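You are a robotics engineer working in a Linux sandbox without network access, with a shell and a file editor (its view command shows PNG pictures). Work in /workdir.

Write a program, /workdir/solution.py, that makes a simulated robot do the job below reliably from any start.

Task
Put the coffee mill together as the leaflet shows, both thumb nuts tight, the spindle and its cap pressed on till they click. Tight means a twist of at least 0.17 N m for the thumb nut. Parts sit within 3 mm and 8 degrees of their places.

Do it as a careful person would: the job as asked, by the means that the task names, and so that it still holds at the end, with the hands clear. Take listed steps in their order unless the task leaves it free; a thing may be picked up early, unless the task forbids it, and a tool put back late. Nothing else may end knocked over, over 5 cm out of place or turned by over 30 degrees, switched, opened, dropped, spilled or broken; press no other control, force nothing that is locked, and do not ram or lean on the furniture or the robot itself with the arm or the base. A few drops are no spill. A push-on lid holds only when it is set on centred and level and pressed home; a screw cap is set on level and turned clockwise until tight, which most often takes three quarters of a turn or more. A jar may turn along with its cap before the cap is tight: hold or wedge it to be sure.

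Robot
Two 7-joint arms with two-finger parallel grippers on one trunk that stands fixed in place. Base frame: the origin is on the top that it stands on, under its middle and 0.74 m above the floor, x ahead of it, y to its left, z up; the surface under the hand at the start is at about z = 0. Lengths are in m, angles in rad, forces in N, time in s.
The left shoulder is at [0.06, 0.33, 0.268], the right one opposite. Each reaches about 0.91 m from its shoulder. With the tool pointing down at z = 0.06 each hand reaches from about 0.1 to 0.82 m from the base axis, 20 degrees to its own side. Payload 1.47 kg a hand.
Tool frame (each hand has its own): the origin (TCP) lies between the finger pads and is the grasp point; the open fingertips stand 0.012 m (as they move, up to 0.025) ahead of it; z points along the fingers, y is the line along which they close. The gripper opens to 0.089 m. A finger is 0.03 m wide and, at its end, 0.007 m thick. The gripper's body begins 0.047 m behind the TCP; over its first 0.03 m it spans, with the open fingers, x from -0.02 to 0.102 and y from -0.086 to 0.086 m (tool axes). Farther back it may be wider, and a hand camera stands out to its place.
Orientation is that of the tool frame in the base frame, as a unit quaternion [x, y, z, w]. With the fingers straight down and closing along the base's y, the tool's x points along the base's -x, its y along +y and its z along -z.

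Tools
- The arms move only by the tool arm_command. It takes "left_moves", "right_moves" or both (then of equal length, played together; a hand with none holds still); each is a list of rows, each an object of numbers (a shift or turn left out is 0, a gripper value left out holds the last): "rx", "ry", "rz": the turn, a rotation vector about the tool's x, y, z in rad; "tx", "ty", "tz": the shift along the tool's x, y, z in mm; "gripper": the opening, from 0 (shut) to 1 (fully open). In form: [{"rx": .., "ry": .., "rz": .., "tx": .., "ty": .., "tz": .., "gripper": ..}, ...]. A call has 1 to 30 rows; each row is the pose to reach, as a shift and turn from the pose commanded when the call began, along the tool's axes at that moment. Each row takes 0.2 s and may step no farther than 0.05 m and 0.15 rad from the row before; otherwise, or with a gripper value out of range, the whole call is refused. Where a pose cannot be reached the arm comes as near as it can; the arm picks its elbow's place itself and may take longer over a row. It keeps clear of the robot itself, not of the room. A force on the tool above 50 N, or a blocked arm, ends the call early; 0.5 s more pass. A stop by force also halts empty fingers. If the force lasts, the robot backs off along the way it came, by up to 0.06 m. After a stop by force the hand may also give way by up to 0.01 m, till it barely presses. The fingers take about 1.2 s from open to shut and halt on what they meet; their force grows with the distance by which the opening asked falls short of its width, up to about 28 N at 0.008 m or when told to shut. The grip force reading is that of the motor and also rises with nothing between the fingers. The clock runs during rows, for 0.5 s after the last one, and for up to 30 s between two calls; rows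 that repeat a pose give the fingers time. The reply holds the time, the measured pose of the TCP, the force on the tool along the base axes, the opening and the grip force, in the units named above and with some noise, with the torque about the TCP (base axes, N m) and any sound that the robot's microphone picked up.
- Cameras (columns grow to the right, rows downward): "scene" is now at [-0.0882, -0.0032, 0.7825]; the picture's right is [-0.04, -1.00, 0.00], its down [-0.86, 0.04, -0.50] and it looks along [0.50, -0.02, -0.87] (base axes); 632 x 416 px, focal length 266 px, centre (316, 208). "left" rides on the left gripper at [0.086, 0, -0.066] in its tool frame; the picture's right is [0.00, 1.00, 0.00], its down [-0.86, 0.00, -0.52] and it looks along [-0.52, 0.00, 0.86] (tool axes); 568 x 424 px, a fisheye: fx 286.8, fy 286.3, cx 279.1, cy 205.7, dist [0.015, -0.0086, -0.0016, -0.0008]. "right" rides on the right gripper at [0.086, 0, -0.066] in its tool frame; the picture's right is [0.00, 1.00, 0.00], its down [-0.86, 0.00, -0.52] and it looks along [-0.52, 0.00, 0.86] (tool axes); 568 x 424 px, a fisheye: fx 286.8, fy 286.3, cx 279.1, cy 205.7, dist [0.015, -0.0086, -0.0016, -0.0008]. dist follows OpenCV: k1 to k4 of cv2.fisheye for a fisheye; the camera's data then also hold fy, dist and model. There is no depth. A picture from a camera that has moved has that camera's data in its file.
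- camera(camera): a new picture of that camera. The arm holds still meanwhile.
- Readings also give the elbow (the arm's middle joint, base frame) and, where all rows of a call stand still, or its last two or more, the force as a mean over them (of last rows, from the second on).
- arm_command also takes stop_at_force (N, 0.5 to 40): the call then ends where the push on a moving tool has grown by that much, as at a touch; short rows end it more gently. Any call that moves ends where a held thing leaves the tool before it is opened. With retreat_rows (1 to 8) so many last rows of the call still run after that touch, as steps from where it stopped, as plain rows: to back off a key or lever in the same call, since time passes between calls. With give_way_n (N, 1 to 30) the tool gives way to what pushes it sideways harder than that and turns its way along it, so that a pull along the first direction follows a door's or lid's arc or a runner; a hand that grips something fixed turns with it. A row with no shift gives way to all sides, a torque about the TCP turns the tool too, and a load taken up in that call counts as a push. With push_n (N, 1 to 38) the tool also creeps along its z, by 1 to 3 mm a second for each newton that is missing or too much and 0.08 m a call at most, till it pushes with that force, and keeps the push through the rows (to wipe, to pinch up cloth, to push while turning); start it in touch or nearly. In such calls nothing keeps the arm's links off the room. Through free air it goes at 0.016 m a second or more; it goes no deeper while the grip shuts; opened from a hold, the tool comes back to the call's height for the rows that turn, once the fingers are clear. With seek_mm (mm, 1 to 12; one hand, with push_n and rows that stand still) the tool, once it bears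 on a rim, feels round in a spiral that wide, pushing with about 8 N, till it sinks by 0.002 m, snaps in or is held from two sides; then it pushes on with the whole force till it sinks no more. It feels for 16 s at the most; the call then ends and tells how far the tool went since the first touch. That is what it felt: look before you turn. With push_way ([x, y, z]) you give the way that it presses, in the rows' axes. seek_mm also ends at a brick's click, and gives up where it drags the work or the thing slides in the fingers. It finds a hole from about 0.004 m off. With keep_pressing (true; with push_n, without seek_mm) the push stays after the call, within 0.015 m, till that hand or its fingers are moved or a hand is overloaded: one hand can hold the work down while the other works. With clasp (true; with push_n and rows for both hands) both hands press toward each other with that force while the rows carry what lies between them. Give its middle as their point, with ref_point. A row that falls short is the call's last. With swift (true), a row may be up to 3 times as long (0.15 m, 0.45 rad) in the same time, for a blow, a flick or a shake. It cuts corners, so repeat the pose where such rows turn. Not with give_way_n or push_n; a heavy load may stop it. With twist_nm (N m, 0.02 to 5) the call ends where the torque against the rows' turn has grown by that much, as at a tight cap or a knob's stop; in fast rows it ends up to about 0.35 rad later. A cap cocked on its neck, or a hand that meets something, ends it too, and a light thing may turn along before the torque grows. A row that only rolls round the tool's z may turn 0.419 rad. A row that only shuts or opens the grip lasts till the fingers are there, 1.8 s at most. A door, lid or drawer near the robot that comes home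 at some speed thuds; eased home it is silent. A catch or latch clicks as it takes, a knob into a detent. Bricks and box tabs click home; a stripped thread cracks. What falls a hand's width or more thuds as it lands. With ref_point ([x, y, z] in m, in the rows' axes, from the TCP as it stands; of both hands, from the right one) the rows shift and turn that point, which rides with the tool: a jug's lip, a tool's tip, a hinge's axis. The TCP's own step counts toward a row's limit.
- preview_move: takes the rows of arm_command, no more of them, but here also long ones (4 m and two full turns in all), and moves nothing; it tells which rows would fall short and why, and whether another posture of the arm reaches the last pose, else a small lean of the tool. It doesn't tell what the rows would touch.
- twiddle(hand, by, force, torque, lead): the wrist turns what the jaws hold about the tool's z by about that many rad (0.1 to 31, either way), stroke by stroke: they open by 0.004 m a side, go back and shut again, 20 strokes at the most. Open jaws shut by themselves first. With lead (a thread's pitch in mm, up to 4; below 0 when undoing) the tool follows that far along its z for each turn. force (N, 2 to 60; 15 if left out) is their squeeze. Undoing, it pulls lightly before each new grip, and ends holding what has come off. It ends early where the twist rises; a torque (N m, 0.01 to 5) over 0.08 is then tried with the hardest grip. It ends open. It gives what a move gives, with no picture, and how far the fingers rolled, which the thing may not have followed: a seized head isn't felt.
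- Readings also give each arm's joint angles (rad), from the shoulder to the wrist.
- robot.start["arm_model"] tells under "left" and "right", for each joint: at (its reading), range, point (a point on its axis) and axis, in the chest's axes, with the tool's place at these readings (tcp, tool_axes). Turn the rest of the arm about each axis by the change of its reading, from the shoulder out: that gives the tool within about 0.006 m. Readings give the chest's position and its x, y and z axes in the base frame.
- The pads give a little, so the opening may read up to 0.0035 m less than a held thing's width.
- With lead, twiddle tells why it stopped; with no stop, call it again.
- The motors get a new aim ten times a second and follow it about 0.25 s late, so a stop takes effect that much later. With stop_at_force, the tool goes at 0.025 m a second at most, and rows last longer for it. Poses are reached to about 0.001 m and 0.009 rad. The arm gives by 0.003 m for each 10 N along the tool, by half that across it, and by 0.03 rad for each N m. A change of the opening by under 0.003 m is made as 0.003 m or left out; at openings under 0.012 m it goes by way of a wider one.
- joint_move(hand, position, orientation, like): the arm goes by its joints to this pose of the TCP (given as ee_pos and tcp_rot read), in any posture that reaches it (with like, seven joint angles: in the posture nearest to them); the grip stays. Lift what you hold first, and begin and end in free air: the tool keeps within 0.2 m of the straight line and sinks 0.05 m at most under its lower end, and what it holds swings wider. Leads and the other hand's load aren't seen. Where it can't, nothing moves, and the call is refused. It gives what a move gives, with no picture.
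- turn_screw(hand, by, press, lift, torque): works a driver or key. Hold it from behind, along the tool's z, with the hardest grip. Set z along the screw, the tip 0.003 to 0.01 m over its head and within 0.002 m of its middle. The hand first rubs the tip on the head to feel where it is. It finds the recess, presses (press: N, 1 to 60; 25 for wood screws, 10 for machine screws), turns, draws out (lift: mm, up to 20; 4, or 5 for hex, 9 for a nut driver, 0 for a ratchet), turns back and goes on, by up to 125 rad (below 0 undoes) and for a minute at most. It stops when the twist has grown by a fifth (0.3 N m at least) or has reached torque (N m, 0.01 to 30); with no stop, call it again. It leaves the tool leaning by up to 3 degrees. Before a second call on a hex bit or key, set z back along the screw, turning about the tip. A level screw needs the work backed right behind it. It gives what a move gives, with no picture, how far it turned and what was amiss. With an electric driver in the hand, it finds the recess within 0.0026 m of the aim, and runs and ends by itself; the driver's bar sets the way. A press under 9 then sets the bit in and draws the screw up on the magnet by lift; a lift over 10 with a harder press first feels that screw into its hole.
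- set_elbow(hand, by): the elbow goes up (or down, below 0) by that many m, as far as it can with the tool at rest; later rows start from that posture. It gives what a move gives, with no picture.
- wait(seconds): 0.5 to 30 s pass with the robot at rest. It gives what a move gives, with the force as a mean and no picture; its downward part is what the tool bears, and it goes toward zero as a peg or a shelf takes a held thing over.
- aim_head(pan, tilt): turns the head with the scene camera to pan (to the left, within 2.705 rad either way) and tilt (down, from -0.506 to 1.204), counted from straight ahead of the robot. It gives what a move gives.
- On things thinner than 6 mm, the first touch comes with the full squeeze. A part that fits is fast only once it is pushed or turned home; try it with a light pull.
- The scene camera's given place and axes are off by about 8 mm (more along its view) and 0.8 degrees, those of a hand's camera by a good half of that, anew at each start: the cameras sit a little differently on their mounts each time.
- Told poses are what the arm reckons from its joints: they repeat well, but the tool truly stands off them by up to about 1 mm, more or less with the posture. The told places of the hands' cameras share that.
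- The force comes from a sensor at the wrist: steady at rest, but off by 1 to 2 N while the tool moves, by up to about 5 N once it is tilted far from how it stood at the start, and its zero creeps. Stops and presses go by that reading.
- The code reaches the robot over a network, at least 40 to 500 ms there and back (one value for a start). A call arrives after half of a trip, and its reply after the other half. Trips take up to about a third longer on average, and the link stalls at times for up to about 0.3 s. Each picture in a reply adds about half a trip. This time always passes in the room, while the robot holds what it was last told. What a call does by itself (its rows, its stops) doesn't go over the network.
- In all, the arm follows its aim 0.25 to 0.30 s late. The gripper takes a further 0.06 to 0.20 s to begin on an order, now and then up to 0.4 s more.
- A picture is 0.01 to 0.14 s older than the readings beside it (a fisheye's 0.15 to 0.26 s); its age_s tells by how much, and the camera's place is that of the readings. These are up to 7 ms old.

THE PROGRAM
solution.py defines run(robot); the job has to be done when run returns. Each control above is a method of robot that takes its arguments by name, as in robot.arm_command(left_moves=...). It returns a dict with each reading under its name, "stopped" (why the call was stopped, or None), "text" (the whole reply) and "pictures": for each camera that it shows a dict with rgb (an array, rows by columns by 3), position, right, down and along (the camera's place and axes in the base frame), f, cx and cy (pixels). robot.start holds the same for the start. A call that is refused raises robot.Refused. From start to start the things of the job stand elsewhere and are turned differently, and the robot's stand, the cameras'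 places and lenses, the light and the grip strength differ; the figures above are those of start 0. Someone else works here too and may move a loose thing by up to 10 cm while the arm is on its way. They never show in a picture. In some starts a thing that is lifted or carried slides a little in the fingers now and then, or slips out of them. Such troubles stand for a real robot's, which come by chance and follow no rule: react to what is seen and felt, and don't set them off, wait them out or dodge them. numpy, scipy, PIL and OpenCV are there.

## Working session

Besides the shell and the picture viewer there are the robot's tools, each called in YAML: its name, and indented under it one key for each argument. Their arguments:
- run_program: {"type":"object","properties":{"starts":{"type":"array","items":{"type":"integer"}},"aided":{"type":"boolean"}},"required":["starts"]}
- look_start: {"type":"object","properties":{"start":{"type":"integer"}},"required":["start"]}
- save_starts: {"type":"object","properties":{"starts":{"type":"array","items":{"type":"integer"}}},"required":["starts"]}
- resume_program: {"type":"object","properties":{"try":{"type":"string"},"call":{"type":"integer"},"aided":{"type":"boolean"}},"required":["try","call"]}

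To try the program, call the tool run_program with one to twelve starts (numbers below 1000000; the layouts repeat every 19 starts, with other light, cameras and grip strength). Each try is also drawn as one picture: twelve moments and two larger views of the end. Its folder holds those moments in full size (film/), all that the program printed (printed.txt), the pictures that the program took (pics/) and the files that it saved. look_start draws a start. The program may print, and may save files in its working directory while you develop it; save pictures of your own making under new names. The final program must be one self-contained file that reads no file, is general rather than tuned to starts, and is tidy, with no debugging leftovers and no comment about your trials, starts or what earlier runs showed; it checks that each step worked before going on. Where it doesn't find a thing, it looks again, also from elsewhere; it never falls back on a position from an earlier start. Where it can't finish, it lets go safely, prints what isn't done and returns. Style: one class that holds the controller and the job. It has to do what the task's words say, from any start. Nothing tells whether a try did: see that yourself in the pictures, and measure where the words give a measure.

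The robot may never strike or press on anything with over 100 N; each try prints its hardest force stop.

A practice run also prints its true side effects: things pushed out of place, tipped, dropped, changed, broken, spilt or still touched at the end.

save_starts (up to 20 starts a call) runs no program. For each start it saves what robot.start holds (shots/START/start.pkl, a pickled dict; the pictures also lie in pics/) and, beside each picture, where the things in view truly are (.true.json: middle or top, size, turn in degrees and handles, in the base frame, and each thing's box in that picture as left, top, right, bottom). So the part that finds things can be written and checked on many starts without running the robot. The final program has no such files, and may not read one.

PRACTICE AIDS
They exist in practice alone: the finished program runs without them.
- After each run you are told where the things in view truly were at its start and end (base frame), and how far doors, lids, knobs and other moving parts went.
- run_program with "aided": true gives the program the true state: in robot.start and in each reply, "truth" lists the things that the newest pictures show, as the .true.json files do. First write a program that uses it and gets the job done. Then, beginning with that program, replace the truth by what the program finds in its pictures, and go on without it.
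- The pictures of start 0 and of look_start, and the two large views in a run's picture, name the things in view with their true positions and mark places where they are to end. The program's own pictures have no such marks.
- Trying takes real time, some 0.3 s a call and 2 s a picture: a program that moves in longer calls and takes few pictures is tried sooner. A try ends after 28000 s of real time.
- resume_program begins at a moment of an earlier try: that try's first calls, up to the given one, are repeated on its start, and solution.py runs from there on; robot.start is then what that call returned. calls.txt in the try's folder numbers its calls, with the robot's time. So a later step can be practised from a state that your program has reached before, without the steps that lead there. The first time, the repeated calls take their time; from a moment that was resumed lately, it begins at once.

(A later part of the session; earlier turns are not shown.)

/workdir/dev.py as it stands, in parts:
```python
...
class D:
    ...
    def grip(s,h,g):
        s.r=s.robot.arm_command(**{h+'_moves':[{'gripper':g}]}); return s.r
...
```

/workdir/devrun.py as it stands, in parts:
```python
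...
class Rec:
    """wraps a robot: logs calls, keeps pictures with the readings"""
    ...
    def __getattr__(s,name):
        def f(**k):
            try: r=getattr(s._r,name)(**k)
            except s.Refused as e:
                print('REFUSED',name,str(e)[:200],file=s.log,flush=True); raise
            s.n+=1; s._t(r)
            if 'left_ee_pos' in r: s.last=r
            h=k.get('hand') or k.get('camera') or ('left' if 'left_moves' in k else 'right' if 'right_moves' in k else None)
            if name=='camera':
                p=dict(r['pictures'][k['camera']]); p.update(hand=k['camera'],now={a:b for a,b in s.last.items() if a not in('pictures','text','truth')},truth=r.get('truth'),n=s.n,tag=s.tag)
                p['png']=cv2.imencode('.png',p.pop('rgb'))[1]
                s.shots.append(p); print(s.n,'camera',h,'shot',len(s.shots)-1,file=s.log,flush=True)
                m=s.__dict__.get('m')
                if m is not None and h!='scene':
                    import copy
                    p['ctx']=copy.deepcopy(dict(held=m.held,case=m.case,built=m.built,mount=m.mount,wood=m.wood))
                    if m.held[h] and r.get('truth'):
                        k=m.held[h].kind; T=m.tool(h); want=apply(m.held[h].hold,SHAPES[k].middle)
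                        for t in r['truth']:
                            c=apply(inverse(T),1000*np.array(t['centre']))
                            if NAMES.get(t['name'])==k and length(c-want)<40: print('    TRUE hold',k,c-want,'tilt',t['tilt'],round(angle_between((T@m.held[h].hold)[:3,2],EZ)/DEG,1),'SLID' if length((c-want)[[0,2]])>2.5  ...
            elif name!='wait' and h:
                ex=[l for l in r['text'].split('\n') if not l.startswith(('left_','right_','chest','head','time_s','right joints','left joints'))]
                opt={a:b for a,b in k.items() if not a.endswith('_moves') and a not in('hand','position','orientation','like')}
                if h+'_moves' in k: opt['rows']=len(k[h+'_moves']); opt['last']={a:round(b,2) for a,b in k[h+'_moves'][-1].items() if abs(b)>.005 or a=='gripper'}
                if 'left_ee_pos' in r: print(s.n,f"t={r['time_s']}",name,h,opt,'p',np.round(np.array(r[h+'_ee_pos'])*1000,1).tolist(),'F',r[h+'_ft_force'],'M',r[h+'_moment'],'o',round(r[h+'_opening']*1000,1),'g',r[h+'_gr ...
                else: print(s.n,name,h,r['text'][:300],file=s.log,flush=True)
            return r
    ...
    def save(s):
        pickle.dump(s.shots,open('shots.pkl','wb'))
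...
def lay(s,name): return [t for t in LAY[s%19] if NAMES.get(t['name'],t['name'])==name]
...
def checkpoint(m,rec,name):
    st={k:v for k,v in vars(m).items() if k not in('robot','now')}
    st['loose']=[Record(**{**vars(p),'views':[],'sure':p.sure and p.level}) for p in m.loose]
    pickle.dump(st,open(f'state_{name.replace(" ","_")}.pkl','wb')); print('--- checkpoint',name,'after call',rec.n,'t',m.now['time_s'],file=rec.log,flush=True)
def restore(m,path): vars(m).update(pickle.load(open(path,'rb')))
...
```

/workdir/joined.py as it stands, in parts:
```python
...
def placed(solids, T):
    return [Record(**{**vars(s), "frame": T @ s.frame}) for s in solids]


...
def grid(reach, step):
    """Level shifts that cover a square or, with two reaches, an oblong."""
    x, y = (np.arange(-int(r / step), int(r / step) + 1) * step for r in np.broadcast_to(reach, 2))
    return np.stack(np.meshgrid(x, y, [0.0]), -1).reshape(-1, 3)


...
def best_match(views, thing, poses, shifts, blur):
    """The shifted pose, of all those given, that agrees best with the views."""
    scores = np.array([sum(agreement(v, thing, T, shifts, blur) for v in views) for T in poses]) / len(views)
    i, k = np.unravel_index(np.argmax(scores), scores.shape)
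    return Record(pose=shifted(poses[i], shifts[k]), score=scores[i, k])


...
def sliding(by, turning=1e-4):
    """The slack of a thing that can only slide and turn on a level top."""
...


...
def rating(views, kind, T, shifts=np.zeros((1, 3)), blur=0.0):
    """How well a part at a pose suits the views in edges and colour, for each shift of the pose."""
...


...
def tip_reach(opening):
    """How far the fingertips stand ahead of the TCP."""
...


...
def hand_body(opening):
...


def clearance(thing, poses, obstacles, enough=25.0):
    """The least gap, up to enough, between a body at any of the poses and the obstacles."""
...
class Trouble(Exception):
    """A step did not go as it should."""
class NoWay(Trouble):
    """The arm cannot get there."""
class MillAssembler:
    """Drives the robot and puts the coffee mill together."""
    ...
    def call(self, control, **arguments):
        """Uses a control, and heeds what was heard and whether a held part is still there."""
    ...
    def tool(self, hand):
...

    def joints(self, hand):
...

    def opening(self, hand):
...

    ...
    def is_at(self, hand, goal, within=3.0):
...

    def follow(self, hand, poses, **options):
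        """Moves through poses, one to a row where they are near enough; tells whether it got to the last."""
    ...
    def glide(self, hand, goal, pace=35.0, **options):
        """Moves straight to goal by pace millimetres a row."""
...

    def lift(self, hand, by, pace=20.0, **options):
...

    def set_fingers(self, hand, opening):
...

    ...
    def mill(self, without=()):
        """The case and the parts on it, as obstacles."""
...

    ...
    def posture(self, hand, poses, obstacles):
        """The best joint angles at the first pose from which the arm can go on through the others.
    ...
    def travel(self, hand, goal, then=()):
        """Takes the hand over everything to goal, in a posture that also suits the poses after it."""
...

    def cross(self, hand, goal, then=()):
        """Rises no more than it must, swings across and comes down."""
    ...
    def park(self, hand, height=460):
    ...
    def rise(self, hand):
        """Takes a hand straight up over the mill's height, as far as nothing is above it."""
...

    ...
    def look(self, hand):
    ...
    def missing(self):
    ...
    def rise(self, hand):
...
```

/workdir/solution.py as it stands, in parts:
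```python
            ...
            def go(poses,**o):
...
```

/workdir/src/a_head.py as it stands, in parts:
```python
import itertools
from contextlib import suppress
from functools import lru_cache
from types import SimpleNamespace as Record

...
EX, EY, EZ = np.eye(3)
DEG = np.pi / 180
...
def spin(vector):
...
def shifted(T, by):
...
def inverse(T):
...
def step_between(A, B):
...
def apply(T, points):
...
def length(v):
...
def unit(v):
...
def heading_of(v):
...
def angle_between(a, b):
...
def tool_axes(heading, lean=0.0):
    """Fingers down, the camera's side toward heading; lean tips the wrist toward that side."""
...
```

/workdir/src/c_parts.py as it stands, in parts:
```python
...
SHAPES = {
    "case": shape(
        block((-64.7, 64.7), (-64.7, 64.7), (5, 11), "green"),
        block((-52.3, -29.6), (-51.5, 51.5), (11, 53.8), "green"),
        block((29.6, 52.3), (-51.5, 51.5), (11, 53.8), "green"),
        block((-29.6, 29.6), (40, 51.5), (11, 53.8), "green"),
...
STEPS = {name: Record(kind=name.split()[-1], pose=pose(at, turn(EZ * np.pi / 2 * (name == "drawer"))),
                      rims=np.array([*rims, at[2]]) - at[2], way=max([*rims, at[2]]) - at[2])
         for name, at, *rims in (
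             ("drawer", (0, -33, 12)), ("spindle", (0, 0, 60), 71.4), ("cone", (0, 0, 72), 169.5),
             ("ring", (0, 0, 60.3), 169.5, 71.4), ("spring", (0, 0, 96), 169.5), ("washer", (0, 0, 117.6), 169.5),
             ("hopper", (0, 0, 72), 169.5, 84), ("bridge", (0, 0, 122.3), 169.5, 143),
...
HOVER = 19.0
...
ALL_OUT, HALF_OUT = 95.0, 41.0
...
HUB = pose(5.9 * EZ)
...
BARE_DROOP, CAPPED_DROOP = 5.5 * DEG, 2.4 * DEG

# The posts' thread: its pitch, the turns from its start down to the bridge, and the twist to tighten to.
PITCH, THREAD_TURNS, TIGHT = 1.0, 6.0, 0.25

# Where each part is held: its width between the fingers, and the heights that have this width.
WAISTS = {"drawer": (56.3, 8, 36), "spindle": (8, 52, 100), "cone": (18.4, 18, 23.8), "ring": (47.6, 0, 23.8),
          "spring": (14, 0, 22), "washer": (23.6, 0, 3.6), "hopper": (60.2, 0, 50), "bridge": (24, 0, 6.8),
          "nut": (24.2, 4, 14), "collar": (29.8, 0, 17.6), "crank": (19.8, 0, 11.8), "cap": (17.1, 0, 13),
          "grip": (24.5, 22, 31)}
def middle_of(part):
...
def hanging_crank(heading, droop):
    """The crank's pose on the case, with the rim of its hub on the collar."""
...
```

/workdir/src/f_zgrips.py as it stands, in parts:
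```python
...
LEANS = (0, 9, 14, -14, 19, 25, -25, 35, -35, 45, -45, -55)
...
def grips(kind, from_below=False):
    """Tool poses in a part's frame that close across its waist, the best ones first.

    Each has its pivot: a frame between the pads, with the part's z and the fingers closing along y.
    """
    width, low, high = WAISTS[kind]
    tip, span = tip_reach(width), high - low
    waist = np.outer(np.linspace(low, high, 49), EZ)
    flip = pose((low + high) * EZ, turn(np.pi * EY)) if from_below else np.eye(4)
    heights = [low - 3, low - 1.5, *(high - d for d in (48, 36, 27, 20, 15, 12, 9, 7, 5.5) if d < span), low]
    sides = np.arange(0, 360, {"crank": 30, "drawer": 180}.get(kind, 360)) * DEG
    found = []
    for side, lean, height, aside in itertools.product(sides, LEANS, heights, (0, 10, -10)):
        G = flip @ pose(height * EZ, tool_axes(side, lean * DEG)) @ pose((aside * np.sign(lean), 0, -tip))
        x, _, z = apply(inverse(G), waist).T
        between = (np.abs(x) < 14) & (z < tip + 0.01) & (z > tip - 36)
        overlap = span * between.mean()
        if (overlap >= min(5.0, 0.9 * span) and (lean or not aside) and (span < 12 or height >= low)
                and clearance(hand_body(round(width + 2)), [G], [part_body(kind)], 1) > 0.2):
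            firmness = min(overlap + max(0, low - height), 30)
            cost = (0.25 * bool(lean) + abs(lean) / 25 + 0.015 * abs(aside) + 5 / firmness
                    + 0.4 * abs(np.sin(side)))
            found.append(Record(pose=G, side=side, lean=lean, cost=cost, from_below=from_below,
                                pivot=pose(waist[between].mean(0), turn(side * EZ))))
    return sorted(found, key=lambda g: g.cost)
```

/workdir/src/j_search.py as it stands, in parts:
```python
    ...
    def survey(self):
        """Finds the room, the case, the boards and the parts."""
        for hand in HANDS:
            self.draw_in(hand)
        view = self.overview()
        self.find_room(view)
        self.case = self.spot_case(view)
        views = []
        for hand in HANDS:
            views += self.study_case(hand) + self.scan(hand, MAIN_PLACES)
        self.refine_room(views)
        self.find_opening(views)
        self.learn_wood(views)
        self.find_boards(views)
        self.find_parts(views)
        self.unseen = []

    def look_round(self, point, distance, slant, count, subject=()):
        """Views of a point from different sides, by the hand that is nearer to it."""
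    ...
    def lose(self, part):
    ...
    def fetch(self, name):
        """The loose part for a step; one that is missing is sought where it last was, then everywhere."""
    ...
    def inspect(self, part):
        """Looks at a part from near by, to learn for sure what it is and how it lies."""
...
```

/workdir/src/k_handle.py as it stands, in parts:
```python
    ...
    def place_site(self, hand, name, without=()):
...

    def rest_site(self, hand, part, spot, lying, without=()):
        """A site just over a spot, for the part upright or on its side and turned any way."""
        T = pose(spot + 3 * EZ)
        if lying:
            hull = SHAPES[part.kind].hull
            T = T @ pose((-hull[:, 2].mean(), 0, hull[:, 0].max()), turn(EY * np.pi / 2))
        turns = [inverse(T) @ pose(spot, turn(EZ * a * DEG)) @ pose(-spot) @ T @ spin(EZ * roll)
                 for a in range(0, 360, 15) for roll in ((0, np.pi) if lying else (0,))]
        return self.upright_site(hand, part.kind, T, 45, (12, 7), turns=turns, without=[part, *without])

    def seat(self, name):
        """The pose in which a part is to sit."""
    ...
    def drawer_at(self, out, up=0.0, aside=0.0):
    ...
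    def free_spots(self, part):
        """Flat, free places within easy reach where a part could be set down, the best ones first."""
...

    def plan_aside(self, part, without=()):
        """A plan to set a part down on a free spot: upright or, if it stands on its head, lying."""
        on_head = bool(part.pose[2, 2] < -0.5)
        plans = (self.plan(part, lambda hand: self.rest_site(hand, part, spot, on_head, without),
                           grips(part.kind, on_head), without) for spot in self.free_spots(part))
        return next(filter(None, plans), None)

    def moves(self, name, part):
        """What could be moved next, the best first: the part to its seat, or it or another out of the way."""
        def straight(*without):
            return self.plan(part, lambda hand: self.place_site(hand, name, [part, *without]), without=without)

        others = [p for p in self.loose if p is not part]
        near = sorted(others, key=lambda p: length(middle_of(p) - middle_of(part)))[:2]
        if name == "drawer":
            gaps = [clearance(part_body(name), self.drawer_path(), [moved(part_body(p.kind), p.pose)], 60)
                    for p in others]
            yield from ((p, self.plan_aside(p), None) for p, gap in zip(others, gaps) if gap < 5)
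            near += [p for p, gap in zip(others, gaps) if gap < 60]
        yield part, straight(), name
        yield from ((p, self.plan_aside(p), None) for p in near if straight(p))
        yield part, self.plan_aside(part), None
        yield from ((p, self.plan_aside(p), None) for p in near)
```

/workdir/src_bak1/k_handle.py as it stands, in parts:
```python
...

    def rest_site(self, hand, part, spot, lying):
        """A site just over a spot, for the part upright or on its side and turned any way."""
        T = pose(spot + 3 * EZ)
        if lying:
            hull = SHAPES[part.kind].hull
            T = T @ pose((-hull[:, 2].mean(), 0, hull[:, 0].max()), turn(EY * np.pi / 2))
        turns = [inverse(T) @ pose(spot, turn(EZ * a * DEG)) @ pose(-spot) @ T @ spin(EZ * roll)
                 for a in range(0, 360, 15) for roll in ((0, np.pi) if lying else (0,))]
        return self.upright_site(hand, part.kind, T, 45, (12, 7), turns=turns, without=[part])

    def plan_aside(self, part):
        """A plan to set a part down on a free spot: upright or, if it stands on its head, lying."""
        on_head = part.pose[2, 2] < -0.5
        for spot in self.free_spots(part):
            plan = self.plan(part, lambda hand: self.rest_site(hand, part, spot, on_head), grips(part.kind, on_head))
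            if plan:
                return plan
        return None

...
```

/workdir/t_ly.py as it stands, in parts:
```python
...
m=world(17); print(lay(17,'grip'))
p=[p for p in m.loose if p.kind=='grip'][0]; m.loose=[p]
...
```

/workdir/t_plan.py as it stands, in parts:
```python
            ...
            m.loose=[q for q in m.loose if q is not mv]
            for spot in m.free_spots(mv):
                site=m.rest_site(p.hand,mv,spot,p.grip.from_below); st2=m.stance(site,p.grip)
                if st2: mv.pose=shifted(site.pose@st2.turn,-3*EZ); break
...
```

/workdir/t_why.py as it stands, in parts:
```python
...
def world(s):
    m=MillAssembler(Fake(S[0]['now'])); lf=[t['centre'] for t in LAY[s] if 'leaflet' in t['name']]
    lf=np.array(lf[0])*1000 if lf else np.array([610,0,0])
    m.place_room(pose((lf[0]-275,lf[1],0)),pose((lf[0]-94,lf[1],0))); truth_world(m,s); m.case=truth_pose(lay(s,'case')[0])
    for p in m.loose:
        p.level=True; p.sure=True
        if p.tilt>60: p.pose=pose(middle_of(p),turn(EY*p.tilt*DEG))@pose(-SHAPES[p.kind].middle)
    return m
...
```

View /workdir/v/a.png

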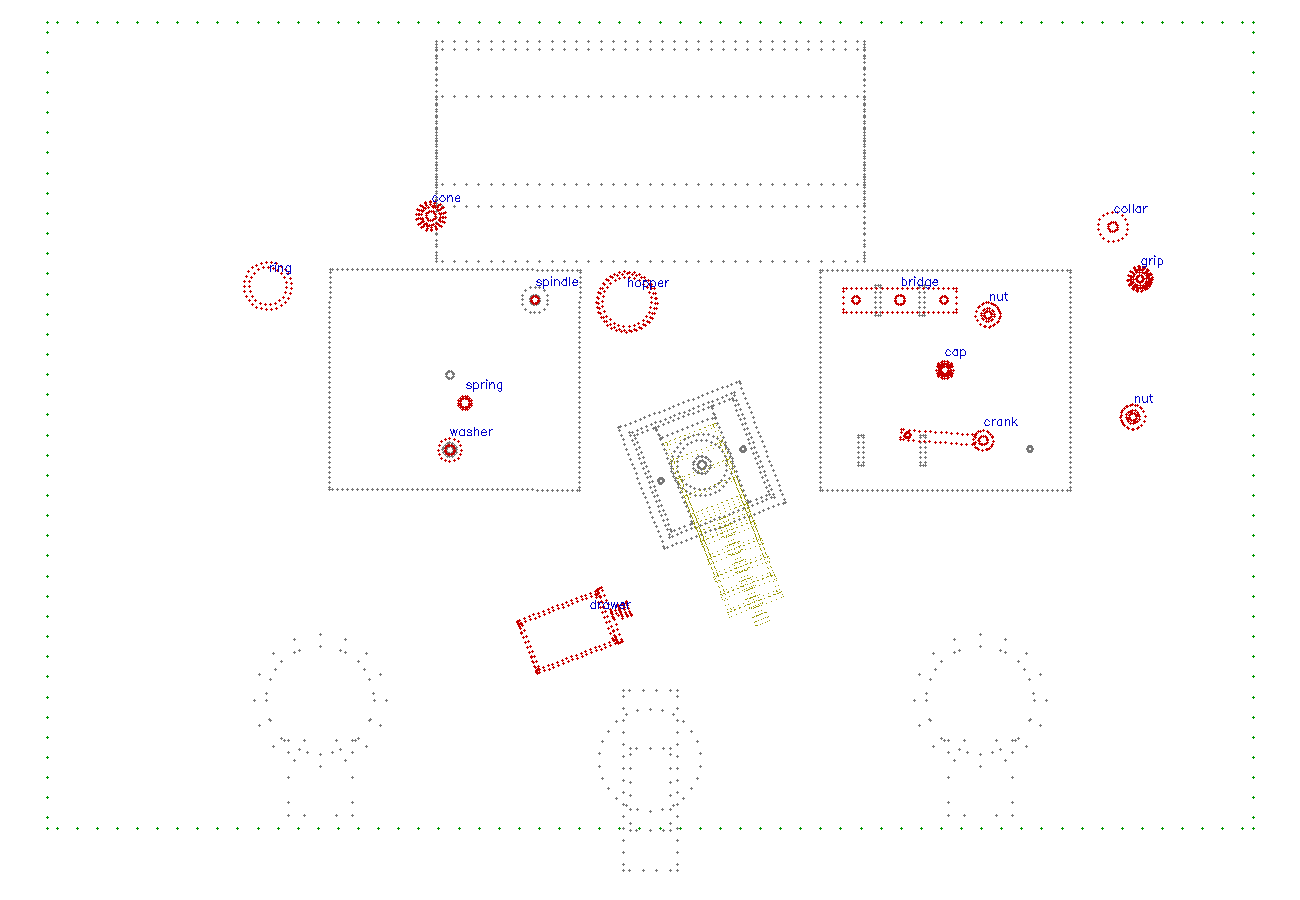

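```bash
cd /workdir; pkill -f t_plan.py; python3 - <<'E'
s=open('/workdir/src/f_zgrips.py').read()
s=s.replace('''    found = []
    for side, lean, height, aside in itertools.product(sides, LEANS, heights, (0, 10, -10)):
        G = flip @ pose(height * EZ, tool_axes(side, lean * DEG)) @ pose((aside * np.sign(lean), 0, -tip))
''','''    lengthwise = itertools.product(sides, LEANS, heights, (0, 10, -10), [0])
    crosswise = itertools.product(sides, (90, -90), [(low + high) / 2], (0, 10, -10), [min(width / 2 - 1.5, 7)])
    found = []
    for side, lean, height, aside, depth in (*lengthwise, *crosswise):
        G = flip @ pose(height * EZ, tool_axes(side, lean * DEG)) @ pose((aside * np.sign(lean), 0, depth - tip))
''')
open('/workdir/src/f_zgrips.py','w').write(s)
s=open('/workdir/src/k_handle.py').read()
s=s.replace('''        """A plan to set a part down on a free spot: upright or, if it stands on its head, lying."""
        on_head = bool(part.pose[2, 2] < -0.5)
        plans = (self.plan(part, lambda hand: self.rest_site(hand, part, spot, on_head, without),
                           grips(part.kind, on_head), without) for spot in self.free_spots(part))
        return next(filter(None, plans), None)
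''','''        """A plan to set a part down on a free spot: upright if that can be done, else lying."""
        up = part.pose[2, 2]
        for lying, spot in itertools.product([False] * int(up > -0.5) + [True] * int(up < 0.5), self.free_spots(part)):
            plan = self.plan(part, lambda hand: self.rest_site(hand, part, spot, lying), grips(part.kind, up < -0.5))
            if plan:
                return plan
        return None
''').replace("def plan_aside(self, part, without=()):","def plan_aside(self, part):").replace("def rest_site(self, hand, part, spot, lying, without=()):","def rest_site(self, hand, part, spot, lying):").replace("without=[part, *without])\n\n    def seat","without=[part])\n\n    def seat")
s=s.replace('''        near = sorted(others, key=lambda p: length(middle_of(p) - middle_of(part)))[:2]
''','''        near = [p for p in others if length(middle_of(p) - middle_of(part)) < 100]
''')
open('/workdir/src/k_handle.py','w').write(s)
s=open('/workdir/t_why.py').read()
s=s.replace("np.array([610,0,0])","np.array([610,1000*lay(s,'case')[0]['centre'][1],0])")
open('/workdir/t_why.py','w').write(s)
E
cat > src/l_work.py <<'E'
    # ------------------------------------------------------------ taking and setting down

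    def locate(self, part, view):
        """Brings a part's pose up to date from the view before the grip; tells whether it is still there."""
        thing, before = SHAPES[part.kind], part.pose
        about = 1e-4 if thing.round else 0.05
        if part.level:
            shifts = grid(7, 1)
            scores = rating([view], part.kind, before, shifts, 1.0) - 0.01 * length(shifts)
            part.pose = fit([view], thing, shifted(before, shifts[np.argmax(scores)]), sliding(2, about), (3, 2)).pose
        else:
            part.pose = fit([view, *part.views], thing, before, [2, 2, 2, 0.1, 0.1, about], (3, 2)).pose
        score, off = rating([view], part.kind, part.pose)[0], step_between(before, part.pose)
        print("  located", part.kind, off[:3], round(score, 2), round(part.score, 2))
        return score > min(0.45, 0.45 * part.score) and length(off[:3]) < 3.5 and length(off[3:]) < 0.1

    def close_in(self, hand, goal):
        """Comes down to goal, slowly at the end; tells whether nothing was in the way."""
        if self.glide(hand, shifted(goal, 30 * EZ)):
            self.follow(hand, [shifted(goal, h * EZ) for h in (25, 20, 15, 11, 7, 3.5, 0)], stop_at_force=6)
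        return self.is_at(hand, goal, 1.8)

    def take(self, part, plan, step):
        """Picks a part up, to fit it in a step or, with none, to set it aside."""
        hand, width = plan.hand, WAISTS[part.kind][0]
        self.set_fingers(hand, plan.pick.opening)
        self.travel(hand, plan.pick.first, [plan.pick.goal])
        part.sure = False
        if not self.locate(part, self.look(hand)):
            self.lose(part)
            raise Trouble("the " + part.kind + " is no longer where it was")
        goal = part.pose @ plan.pick.turn @ plan.grip.pose
        if not self.close_in(hand, goal):
            raise Trouble("something is in the way of the " + part.kind)
        self.set_fingers(hand, 0)
        off = step_between(goal, self.tool(hand))
        print("  grasp off", off[:3], "opening", round(self.opening(hand), 1), width)
        if not width - 4 < self.opening(hand) < width + 2.5:
            self.set_fingers(hand, plan.pick.opening)
            raise Trouble("the fingers did not close on the " + part.kind)
        self.lose(part)
        held = self.held[hand] = Record(kind=part.kind, grip=plan.grip, step=step, tries=0, exact=part.level,
                                        hold=inverse(plan.grip.pose @ pose(off[:3] * [1, 0, 1])))
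        held.view = self.look(hand)
        if not self.lift(hand, 55, 14):
            raise Trouble("the " + part.kind + " caught on something")

    def refit_hold(self, hand, view):
        """Sees how the part truly sits between the fingers; tells whether it has slid or swung in them."""
        held = self.held[hand]
        thing, pivot, T = SHAPES[held.kind], held.grip.pivot, view.tool @ held.hold
        about = 0.04 if held.kind == "crank" else 1e-4
        slack = [0.8, 0.5, 0.4, 1e-4, 0.008, about] if held.exact else [1.5, 0.5, 1, 1e-4, 0.03, about]
        near = fit([view], thing, T, slack, (4, 3, 2), pivot=pivot).pose
        shifts = (grid((1 if held.exact else 5, 7), 1)[:, [0, 2, 1]] - 5 * EZ) @ (T @ pivot)[:3, :3].T
        swings = [T @ pivot @ spin(a * DEG * EY) @ inverse(pivot) for a in (0, -4, 4, -8, 8, -13, 13, -18, 18)]
        rough = best_match([view], thing, swings, shifts, 1.0).pose
        far = fit([view], thing, rough, [1, 0.5, 2, 1e-4, 0.05, about], (3, 2, 2), pivot=pivot).pose
        holds = inverse(view.tool) @ np.array([near, far])
        now, at_first = (np.diff([rating([v], held.kind, v.tool @ H)[0] for H in holds])[0] for v in (view, held.view))
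        print("  in hand", *[step_between(T, F)[[0, 1, 2, 4, 5]] * [1, 1, 1, 57, 57] for F in (near, far)], round(now, 2), round(at_first, 2))
        slid = now > 0.12 and at_first < 0
        held.hold = holds[int(slid)]
        if slid:
            held.exact, held.view = False, view
            held.grip = Record(**{**vars(held.grip), "pose": inverse(held.hold)})
        return slid

    def lower(self, hand, goal, rims=(0,), up=EZ, force=3.0, beyond=3.0):
        """Goes down to goal and a little beyond, slowly near the rims, till it touches; gives the height left."""
        def height():
            return (self.tool(hand) - goal)[:3, 3] @ up

        heights = [height()]
        while heights[-1] > -beyond:
            heights.append(heights[-1] - (1.3 if any(-2.5 < heights[-1] - rim < 6 for rim in rims) else 3.5))
        self.follow(hand, [shifted(goal, h * up) for h in heights[1:]], stop_at_force=force)
        return height()

    def let_go(self, hand, opening, rise):
        self.held[hand] = None
        self.set_fingers(hand, opening)
        self.lift(hand, rise)

    def put_away(self, hand):
        """Sets whatever a hand holds down on a free spot, upright if it can stand and be set so."""
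        held = self.held[hand]
        part = Record(kind=held.kind, pose=self.tool(hand) @ held.hold, score=0.0, views=[], level=False, sure=False)
        ways = (True, False) if held.kind == "spindle" or held.grip.from_below else (False, True)
        for lying, spot in itertools.product(ways, self.free_spots(part)):
            site = self.rest_site(hand, part, spot, lying)
            stance = self.stance(site, held.grip)
            if stance:
                self.travel(hand, stance.first, [stance.goal])
                self.lower(hand, site.pose @ stance.turn @ inverse(held.hold), (-3, 3), force=2.5, beyond=7)
                part.pose = self.tool(hand) @ held.hold
                self.loose.append(part)
                return self.let_go(hand, stance.opening, 50)
        raise Trouble("there is no free spot for the " + held.kind)

    # ------------------------------------------------------------ fitting parts to the case

    def mill_solids(self, hand, view, without=()):
        """The parts on the case and in the hand, which may hide things from a view."""
        held = self.held[hand]
        solids = [s for o in self.mill(without)[1:] for s in o.solids]
        return solids + (placed(SHAPES[held.kind].solids, view.tool @ held.hold) if held else [])

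    def refit_case(self, hand, view):
        found = fit([view], SHAPES["case"], self.case, sliding(2, 0.01), (4, 2, 2), self.mill_solids(hand, view))
        print("  case", step_between(self.case, found.pose)[[0, 1, 5]] * [1, 1, 57], round(found.support, 2))
        if found.support < 0.28:
            self.case_in_doubt = True
            raise Trouble("the case is not where it was")
        self.case = found.pose

    def find_case_again(self):
        views = self.look_round(self.case[:3, 3] + 60 * EZ, 330, 22, 2)
        if not views:
            raise Trouble("no place to look at the case from")
        poses = [self.case @ spin(EZ * a * DEG) for a in range(-44, 45, 4)]
        rough = best_match(views, SHAPES["case"], poses, grid(110, 4), 1.5).pose
        self.case = fit(views, SHAPES["case"], rough, sliding(4, 0.05), (4, 3, 2)).pose
        self.case_in_doubt = False

    def fit_crank(self, views, droop, others):
        """Finds which way the crank points, as it turns freely on the spindle."""
        poses = [self.case @ hanging_crank(a * DEG, droop) for a in range(-40, 41, 2)]
        rough = best_match(views, SHAPES["crank"], poses, np.zeros((1, 3)), 1.0).pose
        return fit(views, SHAPES["crank"], rough, [0.3, 0.3, 0.5, 1e-4, 0.01, 0.04], (3, 2), others, HUB)

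    def feel_in(self, hand, name, goal, up, spread):
        """Lowers the held part to goal; where it lands on a rim, it tries again where the hole most likely is."""
        across = unit(goal[:3, 1] - (goal[:3, 1] @ up) * up)
        axes = np.c_[np.cross(across, up), across, up]
        spots, rims = grid(4, 0.2), STEPS[name].rims
        aim, landing = np.zeros(3), rims[0] + 8

        def around(middle, sigma):
            return (1 + np.sum(((spots - middle)[:, :2] / sigma) ** 2, 1) / 6) ** -4

        def caught(at):
            return 0.85 * np.exp(-(length(spots - at) / 0.65) ** 4)

        odds = around(aim, spread * np.array([0.9, 0.55]))
        for _ in range(14):
            left = self.lower(hand, shifted(goal, axes @ aim), rims, up, 2.5 if name == "grip" else 3.0)
            at = (self.tool(hand) - goal)[:3, 3] @ axes * [1, 1, 0]
            print("  poke", aim[:2], at[:2], round(left, 1), self.force(hand) @ axes, self.snapped)
            if left < 4 or self.snapped and name in PRESSES:
                return True
            if left < min(landing, rims[0]) - 6:
                odds = around(at, 0.6)
            if left > landing - 2.5 or np.abs(rims - left).min() < 4:
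                odds = odds * (1 - caught(at)) * (1 - 0.5 * caught(aim))
            landing, rims = left, np.r_[rims, left]
            aim = max(spots[odds > 0.05 * odds.max()], key=lambda spot: odds @ caught(spot))
            self.follow(hand, [shifted(goal, axes @ (at + (left + 2) * EZ)),
                               shifted(goal, axes @ (aim + (left + 4) * EZ))], stop_at_force=5)
        return False

    def press(self, hand, forces):
        """Pushes straight down, harder each time, till something clicks home."""
        for force in forces:
            if not self.snapped:
                self.lift(hand, -4 - 0.4 * force, 0.8, stop_at_force=force)
                print("  pressed", force, self.snapped, self.force(hand))

    def thread_on(self, hand, name, stance):
        """Brings the held part down onto its seat and lets it go there."""
        held, way = self.held[hand], STEPS[name].way

        def goal(height=0.0):
            return self.seat(name) @ pose(height * EZ) @ stance.turn @ inverse(held.hold)

        self.travel(hand, goal(way + HOVER), [goal()])
        view = self.look(hand)
        self.refit_case(hand, view)
        if self.refit_hold(hand, view):
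            return
        if name == "grip":
            crank = self.fit_crank([view], CAPPED_DROOP, self.mill_solids(hand, view, ["crank"]))
            print("  crank", step_between(self.case @ hanging_crank(0, CAPPED_DROOP), crank.pose) * [1, 1, 1, 57, 57, 57], round(crank.support, 2))
            self.built["crank"].pose = inverse(self.case) @ crank.pose
        self.snapped = False
        self.follow(hand, [goal(way + h) for h in (15, 11, 7)], stop_at_force=5)
        up = self.seat(name)[:3, 2]
        if not self.feel_in(hand, name, goal(), up, held.tries * (1 if held.exact else 1.5)):
            left = (self.tool(hand) - goal())[:3, 3] @ up
            self.glide(hand, shifted(self.tool(hand), (way + HOVER - left) * up), 10)
            raise Trouble("the " + held.kind + " would not go on")
        if name in PRESSES:
            self.press(hand, PRESSES[name])
        clicked = self.snapped
        self.last_seen[held.kind] = self.seat(name)[:3, 3]
        self.let_go(hand, stance.opening, max(way + 10, 25))
        if self.check_seat(name, [self.look(hand)]) and name in PRESSES:
            self.built[name].home = clicked

    def check_seat(self, name, views):
        """Takes a part as built in if the views show it on its seat, and tells whether they do."""
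        kind, seat = STEPS[name].kind, self.seat(name)
        others = [s for o in self.mill() for s in o.solids]
        if name == "crank":
            found = self.fit_crank(views, BARE_DROOP, others)
            seat = found.pose
        else:
            about = 1e-4 if SHAPES[kind].round else 0.03
            found = fit(views, SHAPES[kind], seat, [0.7, 0.7, 1, 0.01, 0.01, about], (4, 3, 2), others)
        print("  seated", step_between(self.seat(name), found.pose)[[0, 1, 2, 4, 5]] * [1, 1, 1, 57, 57], round(found.support, 2), found.count)
        if found.support > 0.3:
            self.built[name] = Record(kind=kind, pose=inverse(self.case) @ seat, home=kind not in (*PRESSES, "nut"))
        return found.support > 0.3

    def slide_drawer_in(self, hand, stance):
        """Sets the drawer's far edge on the case's ledge, slides it half in and lets it go."""
        held, edge = self.held[hand], pose(SHAPES["drawer"].hull[:, 0].max() * EX)

        def goal(out, up, aside=0.0):
            dip = np.interp(out, (ALL_OUT - 35, ALL_OUT - 18), (0, 1.5 * DEG))
            return self.drawer_at(out, up, aside) @ edge @ spin(dip * EY) @ inverse(edge) @ inverse(held.hold)

        self.travel(hand, goal(ALL_OUT, 45), [goal(HALF_OUT, 0)])
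        view = self.look(hand)
        self.refit_case(hand, view)
        if self.refit_hold(hand, view):
            return
        self.follow(hand, [goal(ALL_OUT, up) for up in (38, 31, 24, 17, 12)], stop_at_force=5)
        floor = self.lower(hand, goal(ALL_OUT, 0), beyond=4)
        floor = 0 if floor < -3.5 else floor
        for up, aside in ((0.9, 0), (1.8, 0), (0.9, 1.5), (0.9, -1.5), (0, 0)):
            self.follow(hand, [goal(ALL_OUT + 2, floor + up + 2, aside), goal(ALL_OUT, floor + up, aside)])
            outs = [*np.arange(ALL_OUT - 2, ALL_OUT - 17, -2), *np.linspace(ALL_OUT - 20, HALF_OUT, 10)]
            self.follow(hand, [goal(out, floor + up, aside) for out in outs], stop_at_force=5)
            short = (goal(HALF_OUT, 0) - self.tool(hand))[:3, 3] @ self.case[:3, 1]
            print("  in", round(floor, 1), up, aside, round(short, 1), self.force(hand) @ self.case[:3, :3])
            if short < 12:
                self.built["drawer"] = Record(kind="drawer", home=False,
                                              pose=inverse(self.case) @ self.drawer_at(HALF_OUT + short))
                return self.let_go(hand, stance.opening, 45)
            self.glide(hand, goal(ALL_OUT, floor + up, aside), 8)
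        self.lift(hand, 45)
        raise Trouble("the drawer would not go in")

    def deliver(self, hand):
        """Fits the held part in; one that is in the way or will not go in this grip is set down."""
        held = self.held[hand]
        stance = held.step and held.tries < 3 and self.stance(self.place_site(hand, held.step), held.grip)
        held.tries += 1
        if not stance:
            self.put_away(hand)
        elif held.step == "drawer":
            self.slide_drawer_in(hand, stance)
        else:
            self.thread_on(hand, held.step, stance)

    # ------------------------------------------------------------ pushing, pressing and screwing home

    def approach(self, ways, opening):
        """Takes a free hand to the start of the easiest of several ways; gives the hand and the way's number."""
        options = []
        for hand in HANDS:
            obstacles = self.obstacles(hand)
            for k, way in enumerate([] if self.held[hand] else ways):
                free = clearance(hand_body(opening), way[:2], obstacles, 3) >= 3
                plan = free and self.posture(hand, way, obstacles)
                if plan:
                    change = 0.3 * length(plan.joints - self.joints(hand)) + 0.5 * angle_between(way[0][:3, 2], -EZ)
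                    options.append((plan.cost + change + (hand != self.busy), hand, k))
        if not options:
            raise NoWay("no hand gets there")
        _, hand, k = min(options)
        self.set_fingers(hand, opening)
        self.travel(hand, ways[k][0], ways[k][1:])
        return hand, k

    def push_drawer_home(self):
        """Pushes the drawer's knob with shut fingers till the drawer stops."""
        drawer, inward = self.built["drawer"], self.case[:3, 1]
        out = STEPS["drawer"].pose[1, 3] - drawer.pose[1, 3] + 9

        def pusher(axes, out, up=0.0):
            points = hand_body(0).points @ axes.T
            height = 21 - points[:, 2].min()
            front = (points[points[:, 2] + height < 36] @ inward).max()
            knob = apply(self.drawer_at(out), SHAPES["drawer"].hull[:, 0].min() * EX)
            return pose(knob * [1, 1, 0] - front * inward + (height + up) * EZ, axes)

        choices = [tool_axes(heading_of(inward) + a * DEG, lean * DEG) for a, lean in (
            (0, 0), (180, 0), (90, 0), (-90, 0), (0, -20), (180, 20), (0, 14), (180, -14), (0, 30), (180, -30))]
        choices = [axes for axes in choices if clearance(hand_body(0), [pusher(axes, -2)], self.mill(["drawer"])) > 4]
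        hand, k = self.approach([[pusher(axes, out, 45), pusher(axes, out), pusher(axes, 0)] for axes in choices], 0)
        axes = choices[k]
        if not self.close_in(hand, pusher(axes, out)):
            drawer.pose = shifted(drawer.pose, -10 * EY)
            raise Trouble("something is in the way of the drawer's knob")
        for force in (4, 9):
            if out > 2.5:
                outs = np.linspace(out - 3, -8, int(out / 3) + 3)
                self.follow(hand, [pusher(axes, o) for o in outs], stop_at_force=force)
                out = (pusher(axes, 0) - self.tool(hand))[:3, 3] @ inward
                print("  pushed", round(out, 1), self.force(hand))
        drawer.pose = shifted(STEPS["drawer"].pose, -out * EY)
        self.follow(hand, [pusher(axes, out + 8, up) for up in (0, 25, 60)])
        if abs(out) > 3:
            raise Trouble("the drawer did not go home")
        drawer.pose = STEPS["drawer"].pose

    def over(self, name, height, opening):
        """Brings a free hand over a built part; gives it and its pose with the fingertips at a height on the part."""
        def goal(heading):
            at = apply(self.case @ self.built[name].pose, height * EZ)
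            return pose(at + tip_reach(min(opening, 24)) * EZ, tool_axes(heading * DEG))

        hand, k = self.approach([[shifted(goal(a), h * EZ) for h in (45, 25, 0)] for a in range(0, 360, 15)], opening)
        self.refit_case(hand, self.look(hand))
        return hand, goal(15 * k)

    def press_from_above(self):
        """Presses the spindle's top, or the cap on it, with shut fingers till it clicks."""
        name = "cap" if "cap" in self.built else "spindle"
        hand, goal = self.over(name, SHAPES[name].hull[:, 2].max(), 0)
        self.snapped = False
        self.glide(hand, shifted(goal, 20 * EZ), 12)
        left = self.lower(hand, goal, (0, 6))
        self.press(hand, (22, 32))
        print("  on top", round(left, 1), (self.tool(hand) - goal)[2, 3])
        home = self.snapped or abs((self.tool(hand) - goal)[2, 3]) < 2
        self.lift(hand, 30)
        if not home:
            raise Trouble("the " + name + " did not click")

    def screw(self, name, turns):
        """Turns a thumb nut down its post by so many turns or till it is tight; tells whether it is."""
        nut = self.built[name]
        hand, goal = self.over(name, 5, 38)
        if not self.close_in(hand, goal):
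            raise Trouble("something is in the way of the thumb nut")
        self.set_fingers(hand, 0)
        if abs(self.opening(hand) - WAISTS["nut"][0]) > 3:
            del self.built[name]
            self.let_go(hand, 38, 45)
            raise Trouble("the thumb nut is not on its post")
        angle, twist = 2 * np.pi * turns, 0.0
        while angle > 0.2 and twist < 0.8 * TIGHT:
            reply = self.call("twiddle", hand=hand, by=float(min(angle, 31)), torque=TIGHT, lead=PITCH)
            rolled, why = reply["fingers rolled"], str(reply["stopped"])
            angle -= max(rolled, 1.0)
            nut.pose[2, 3] = max(nut.pose[2, 3] - PITCH * rolled / (2 * np.pi), NUT_DOWN)
            twist = TIGHT if "torque asked" in why else max(map(float, re.findall(r"([\d.]+) N m", why)), default=0)
            print("  twiddled", name, rolled, reply["strokes"], reply["stopped"], round(nut.pose[2, 3], 2))
        tight = twist >= 0.8 * TIGHT
        if tight and nut.pose[2, 3] > NUT_DOWN + 2.5:
            self.call("twiddle", hand=hand, by=-2 * np.pi, lead=-PITCH)
            nut.pose[2, 3], tight = nut.pose[2, 3] + PITCH, False
        self.let_go(hand, 38, 45)
        return tight

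    def drive_home(self, name):
        """Makes a part that is in its place fast. The nuts are drawn up in turn, so that the bridge stays level."""
        if name == "drawer":
            self.push_drawer_home()
        elif name in PRESSES:
            self.press_from_above()
        elif name == "first nut":
            self.screw(name, (self.built[name].pose[2, 3] - NUT_DOWN - 0.6) / PITCH)
        elif not all(self.screw(nut, 8) for nut in (name, "first nut", name)):
            raise Trouble("a thumb nut did not get tight")
        self.built[name].home = True

    # ------------------------------------------------------------ the job

    def advance(self, name):
        """Does the next thing that a step needs while its part is loose: a search, a closer look or a grip."""
        kind, seat = STEPS[name].kind, self.seat(name)[:3, 3]
        known = sum(p.kind == kind for p in self.loose)
        if self.missing().count(kind) and length((self.last_seen.get(kind, seat + 99) - seat)[:2]) < 30:
            if self.check_seat(name, self.look_round(seat + 10 * EZ, 170, 45, 2)):
                return
        part = self.fetch(name)
        if not part.sure:
            return self.inspect(part)
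        for mover, plan, step in self.moves(name, part):
            if not mover.sure:
                return self.inspect(mover)
            if plan:
                print(name, "|", mover.kind, step, plan.hand, plan.grip.lean, plan.grip.pivot[2, 3], round(plan.cost, 1))
                return self.take(mover, plan, step)
        part.sure = False
        self.barred.clear()
        raise Trouble("no grip was found for the " + kind)

    def to_do(self):
        return [name for name in STEPS if name not in self.built or not self.built[name].home]

    def work_on(self, name):
        holder = next((hand for hand in HANDS if self.held[hand]), None)
        if self.unseen:
            self.survey()
        elif self.case_in_doubt:
            self.find_case_again()
        elif holder:
            self.deliver(holder)
        elif name in self.built:
            self.drive_home(name)
        else:
            self.advance(name)

    def assemble(self):
        """Works through the leaflet's steps, getting over troubles on the way, and says what is left undone."""
        efforts, troubles = Counter(), Counter()
        while self.to_do():
            name = self.to_do()[0]
            efforts[name] += 1
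            if efforts[name] > 30 or troubles[name] > 10:
                break
            if efforts[name] == 1:
                self.barred.clear()
                self.checkpoint(name)
            try:
                self.work_on(name)
            except Trouble as trouble:
                troubles[name] += 1
                print("TROUBLE", name + ":", trouble, self.now["time_s"])
                with suppress(Trouble):
                    self.rise(self.busy)
        for hand, _ in itertools.product(HANDS, range(2)):
            with suppress(Trouble):
                if self.held[hand]:
                    self.put_away(hand)
                self.park(hand)
        print("Not done: " + ", ".join(self.to_do()) if self.to_do() else "The coffee mill is put together.")
E
python3 - <<'E'
s=open('/workdir/src/a_head.py').read()
s=s.replace("import itertools\nfrom contextlib","import itertools\nimport re\nfrom collections import Counter\nfrom contextlib")
open('/workdir/src/a_head.py','w').write(s)
s=open('/workdir/src/c_parts.py').read()
s=s.replace('''# The posts' thread: its pitch, the turns from its start down to the bridge, and the twist to tighten to.
PITCH, THREAD_TURNS, TIGHT = 1.0, 6.0, 0.25
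''','''# The posts' pitch, the height of a thumb nut that is down on the bridge, and the twist to tighten it to.
PITCH, NUT_DOWN, TIGHT = 1.0, 129.2, 0.25

# The parts that click home, with the forces to try on them while they are in the fingers.
PRESSES = {"spindle": (18,), "cap": (12, 18)}
''')
open('/workdir/src/c_parts.py','w').write(s)
s=open('/workdir/src/j_search.py').read()
s=s.replace('''        """Finds the room, the case, the boards and the parts."""
        for hand in HANDS:
''','''        """Finds the room, the case, the boards and the parts."""
        self.case, self.fixtures, self.boards, self.loose = None, [], [], []
        for hand in HANDS:
''')
open('/workdir/src/j_search.py','w').write(s)
E
cat > dev_full.py <<'E'
import os; os.environ['OPENBLAS_NUM_THREADS']='1'
import sys; sys.path.insert(0,'/workdir')
from devrun import *
import contextlib
RESUME=None
STOP=None
class Stop(Exception): pass
def run(robot):
    rec=Rec(robot); m=rec.m=MillAssembler(rec); t0=time.process_time(); last='ended'
    def cp(name):
        if name==STOP: raise Stop()
        rec.tag=name; checkpoint(m,rec,name)
    MillAssembler.checkpoint=lambda self,name: cp(name)
    with contextlib.redirect_stdout(rec.log):
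      try:
        if RESUME: restore(m,'/workdir/runs/'+RESUME)
        else: rec.tag='survey'
        m.assemble()
      except Stop: last='stopped'
      except Exception as e: print(traceback.format_exc()); last=f'FAILED at {rec.tag}: {e!r}'
    rec.log.flush()
    text=open('log.txt').read()
    print(last,'todo',m.to_do()[:1],'cpu',round(time.process_time()-t0),'troubles',text.count('TROUBLE'),'pokes',text.count('  poke'),'pops',text.count('pop'),'thuds',text.count('thud'))
    rec.save()
E
python3 - <<'E'
s=open('/workdir/devrun.py').read()
s=s.replace("dict(held=m.held,case=m.case","dict(held={a:b and Record(**{**vars(b),'view':None}) for a,b in m.held.items()},case=m.case")
open('/workdir/devrun.py','w').write(s)
s=open('/workdir/t_plan.py').read()
s=s.replace('''            for spot in m.free_spots(mv):
                site=m.rest_site(p.hand,mv,spot,p.grip.from_below)''','''            for ly,spot in itertools.product((True,False) if p.grip.from_below else (False,True),m.free_spots(mv)):
                site=m.rest_site(p.hand,mv,spot,ly)''')
open('/workdir/t_plan.py','w').write(s)
E
(OPENBLAS_NUM_THREADS=1 python3 t_plan.py 2 5 6 7 8 > /tmp/p1.txt 2>&1 &) ; sleep 2; OPENBLAS_NUM_THREADS=1 timeout 560 python3 t_plan.py 17 1;  OPENBLAS_NUM_THREADS=1 timeout 400 python3 t_ly.py; cat /tmp/p1.txt
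```

```text
17 53 ['grip:grip>aside r 90 5.9', 'grip:grip>aside l 90 5.1', 'grip:grip r 45 4.3']
1 38 ['grip:grip>aside l -55 4.4', 'grip:grip l 45 3.8']
[{'name': 'crank grip', 'centre': [0.26, -0.061, 0.012], 'size': [0.025, 0.025, 0.035], 'yaw': -36.0, 'tilt': 82, 'foot_top_z': [-0.005, 0.029], 'box': [344, 220, 358, 230]}]
[260. -61.  12.] 0.0 [344.    34.    -1.95]
0 None ('right', 90, np.float64(5.9)) 0.2
45 None ('right', 90, np.float64(6.1)) 0.2
90 grip ('right', -45, np.float64(3.6)) 0.2
135 grip ('right', 25, np.float64(2.6)) 0.2
180 grip ('left', -45, np.float64(3.6)) 0.2
225 grip ('left', -45, np.float64(4.0)) 0.2
270 grip ('left', 25, np.float64(2.9)) 0.2
315 grip ('left', 25, np.float64(2.7)) 0.2
2 16 ['drawer:drawer l 45 4.8']
5 24 []
6 26 []
7 18 []
8 45 ['drawer:drawer l 0 5.4']
```

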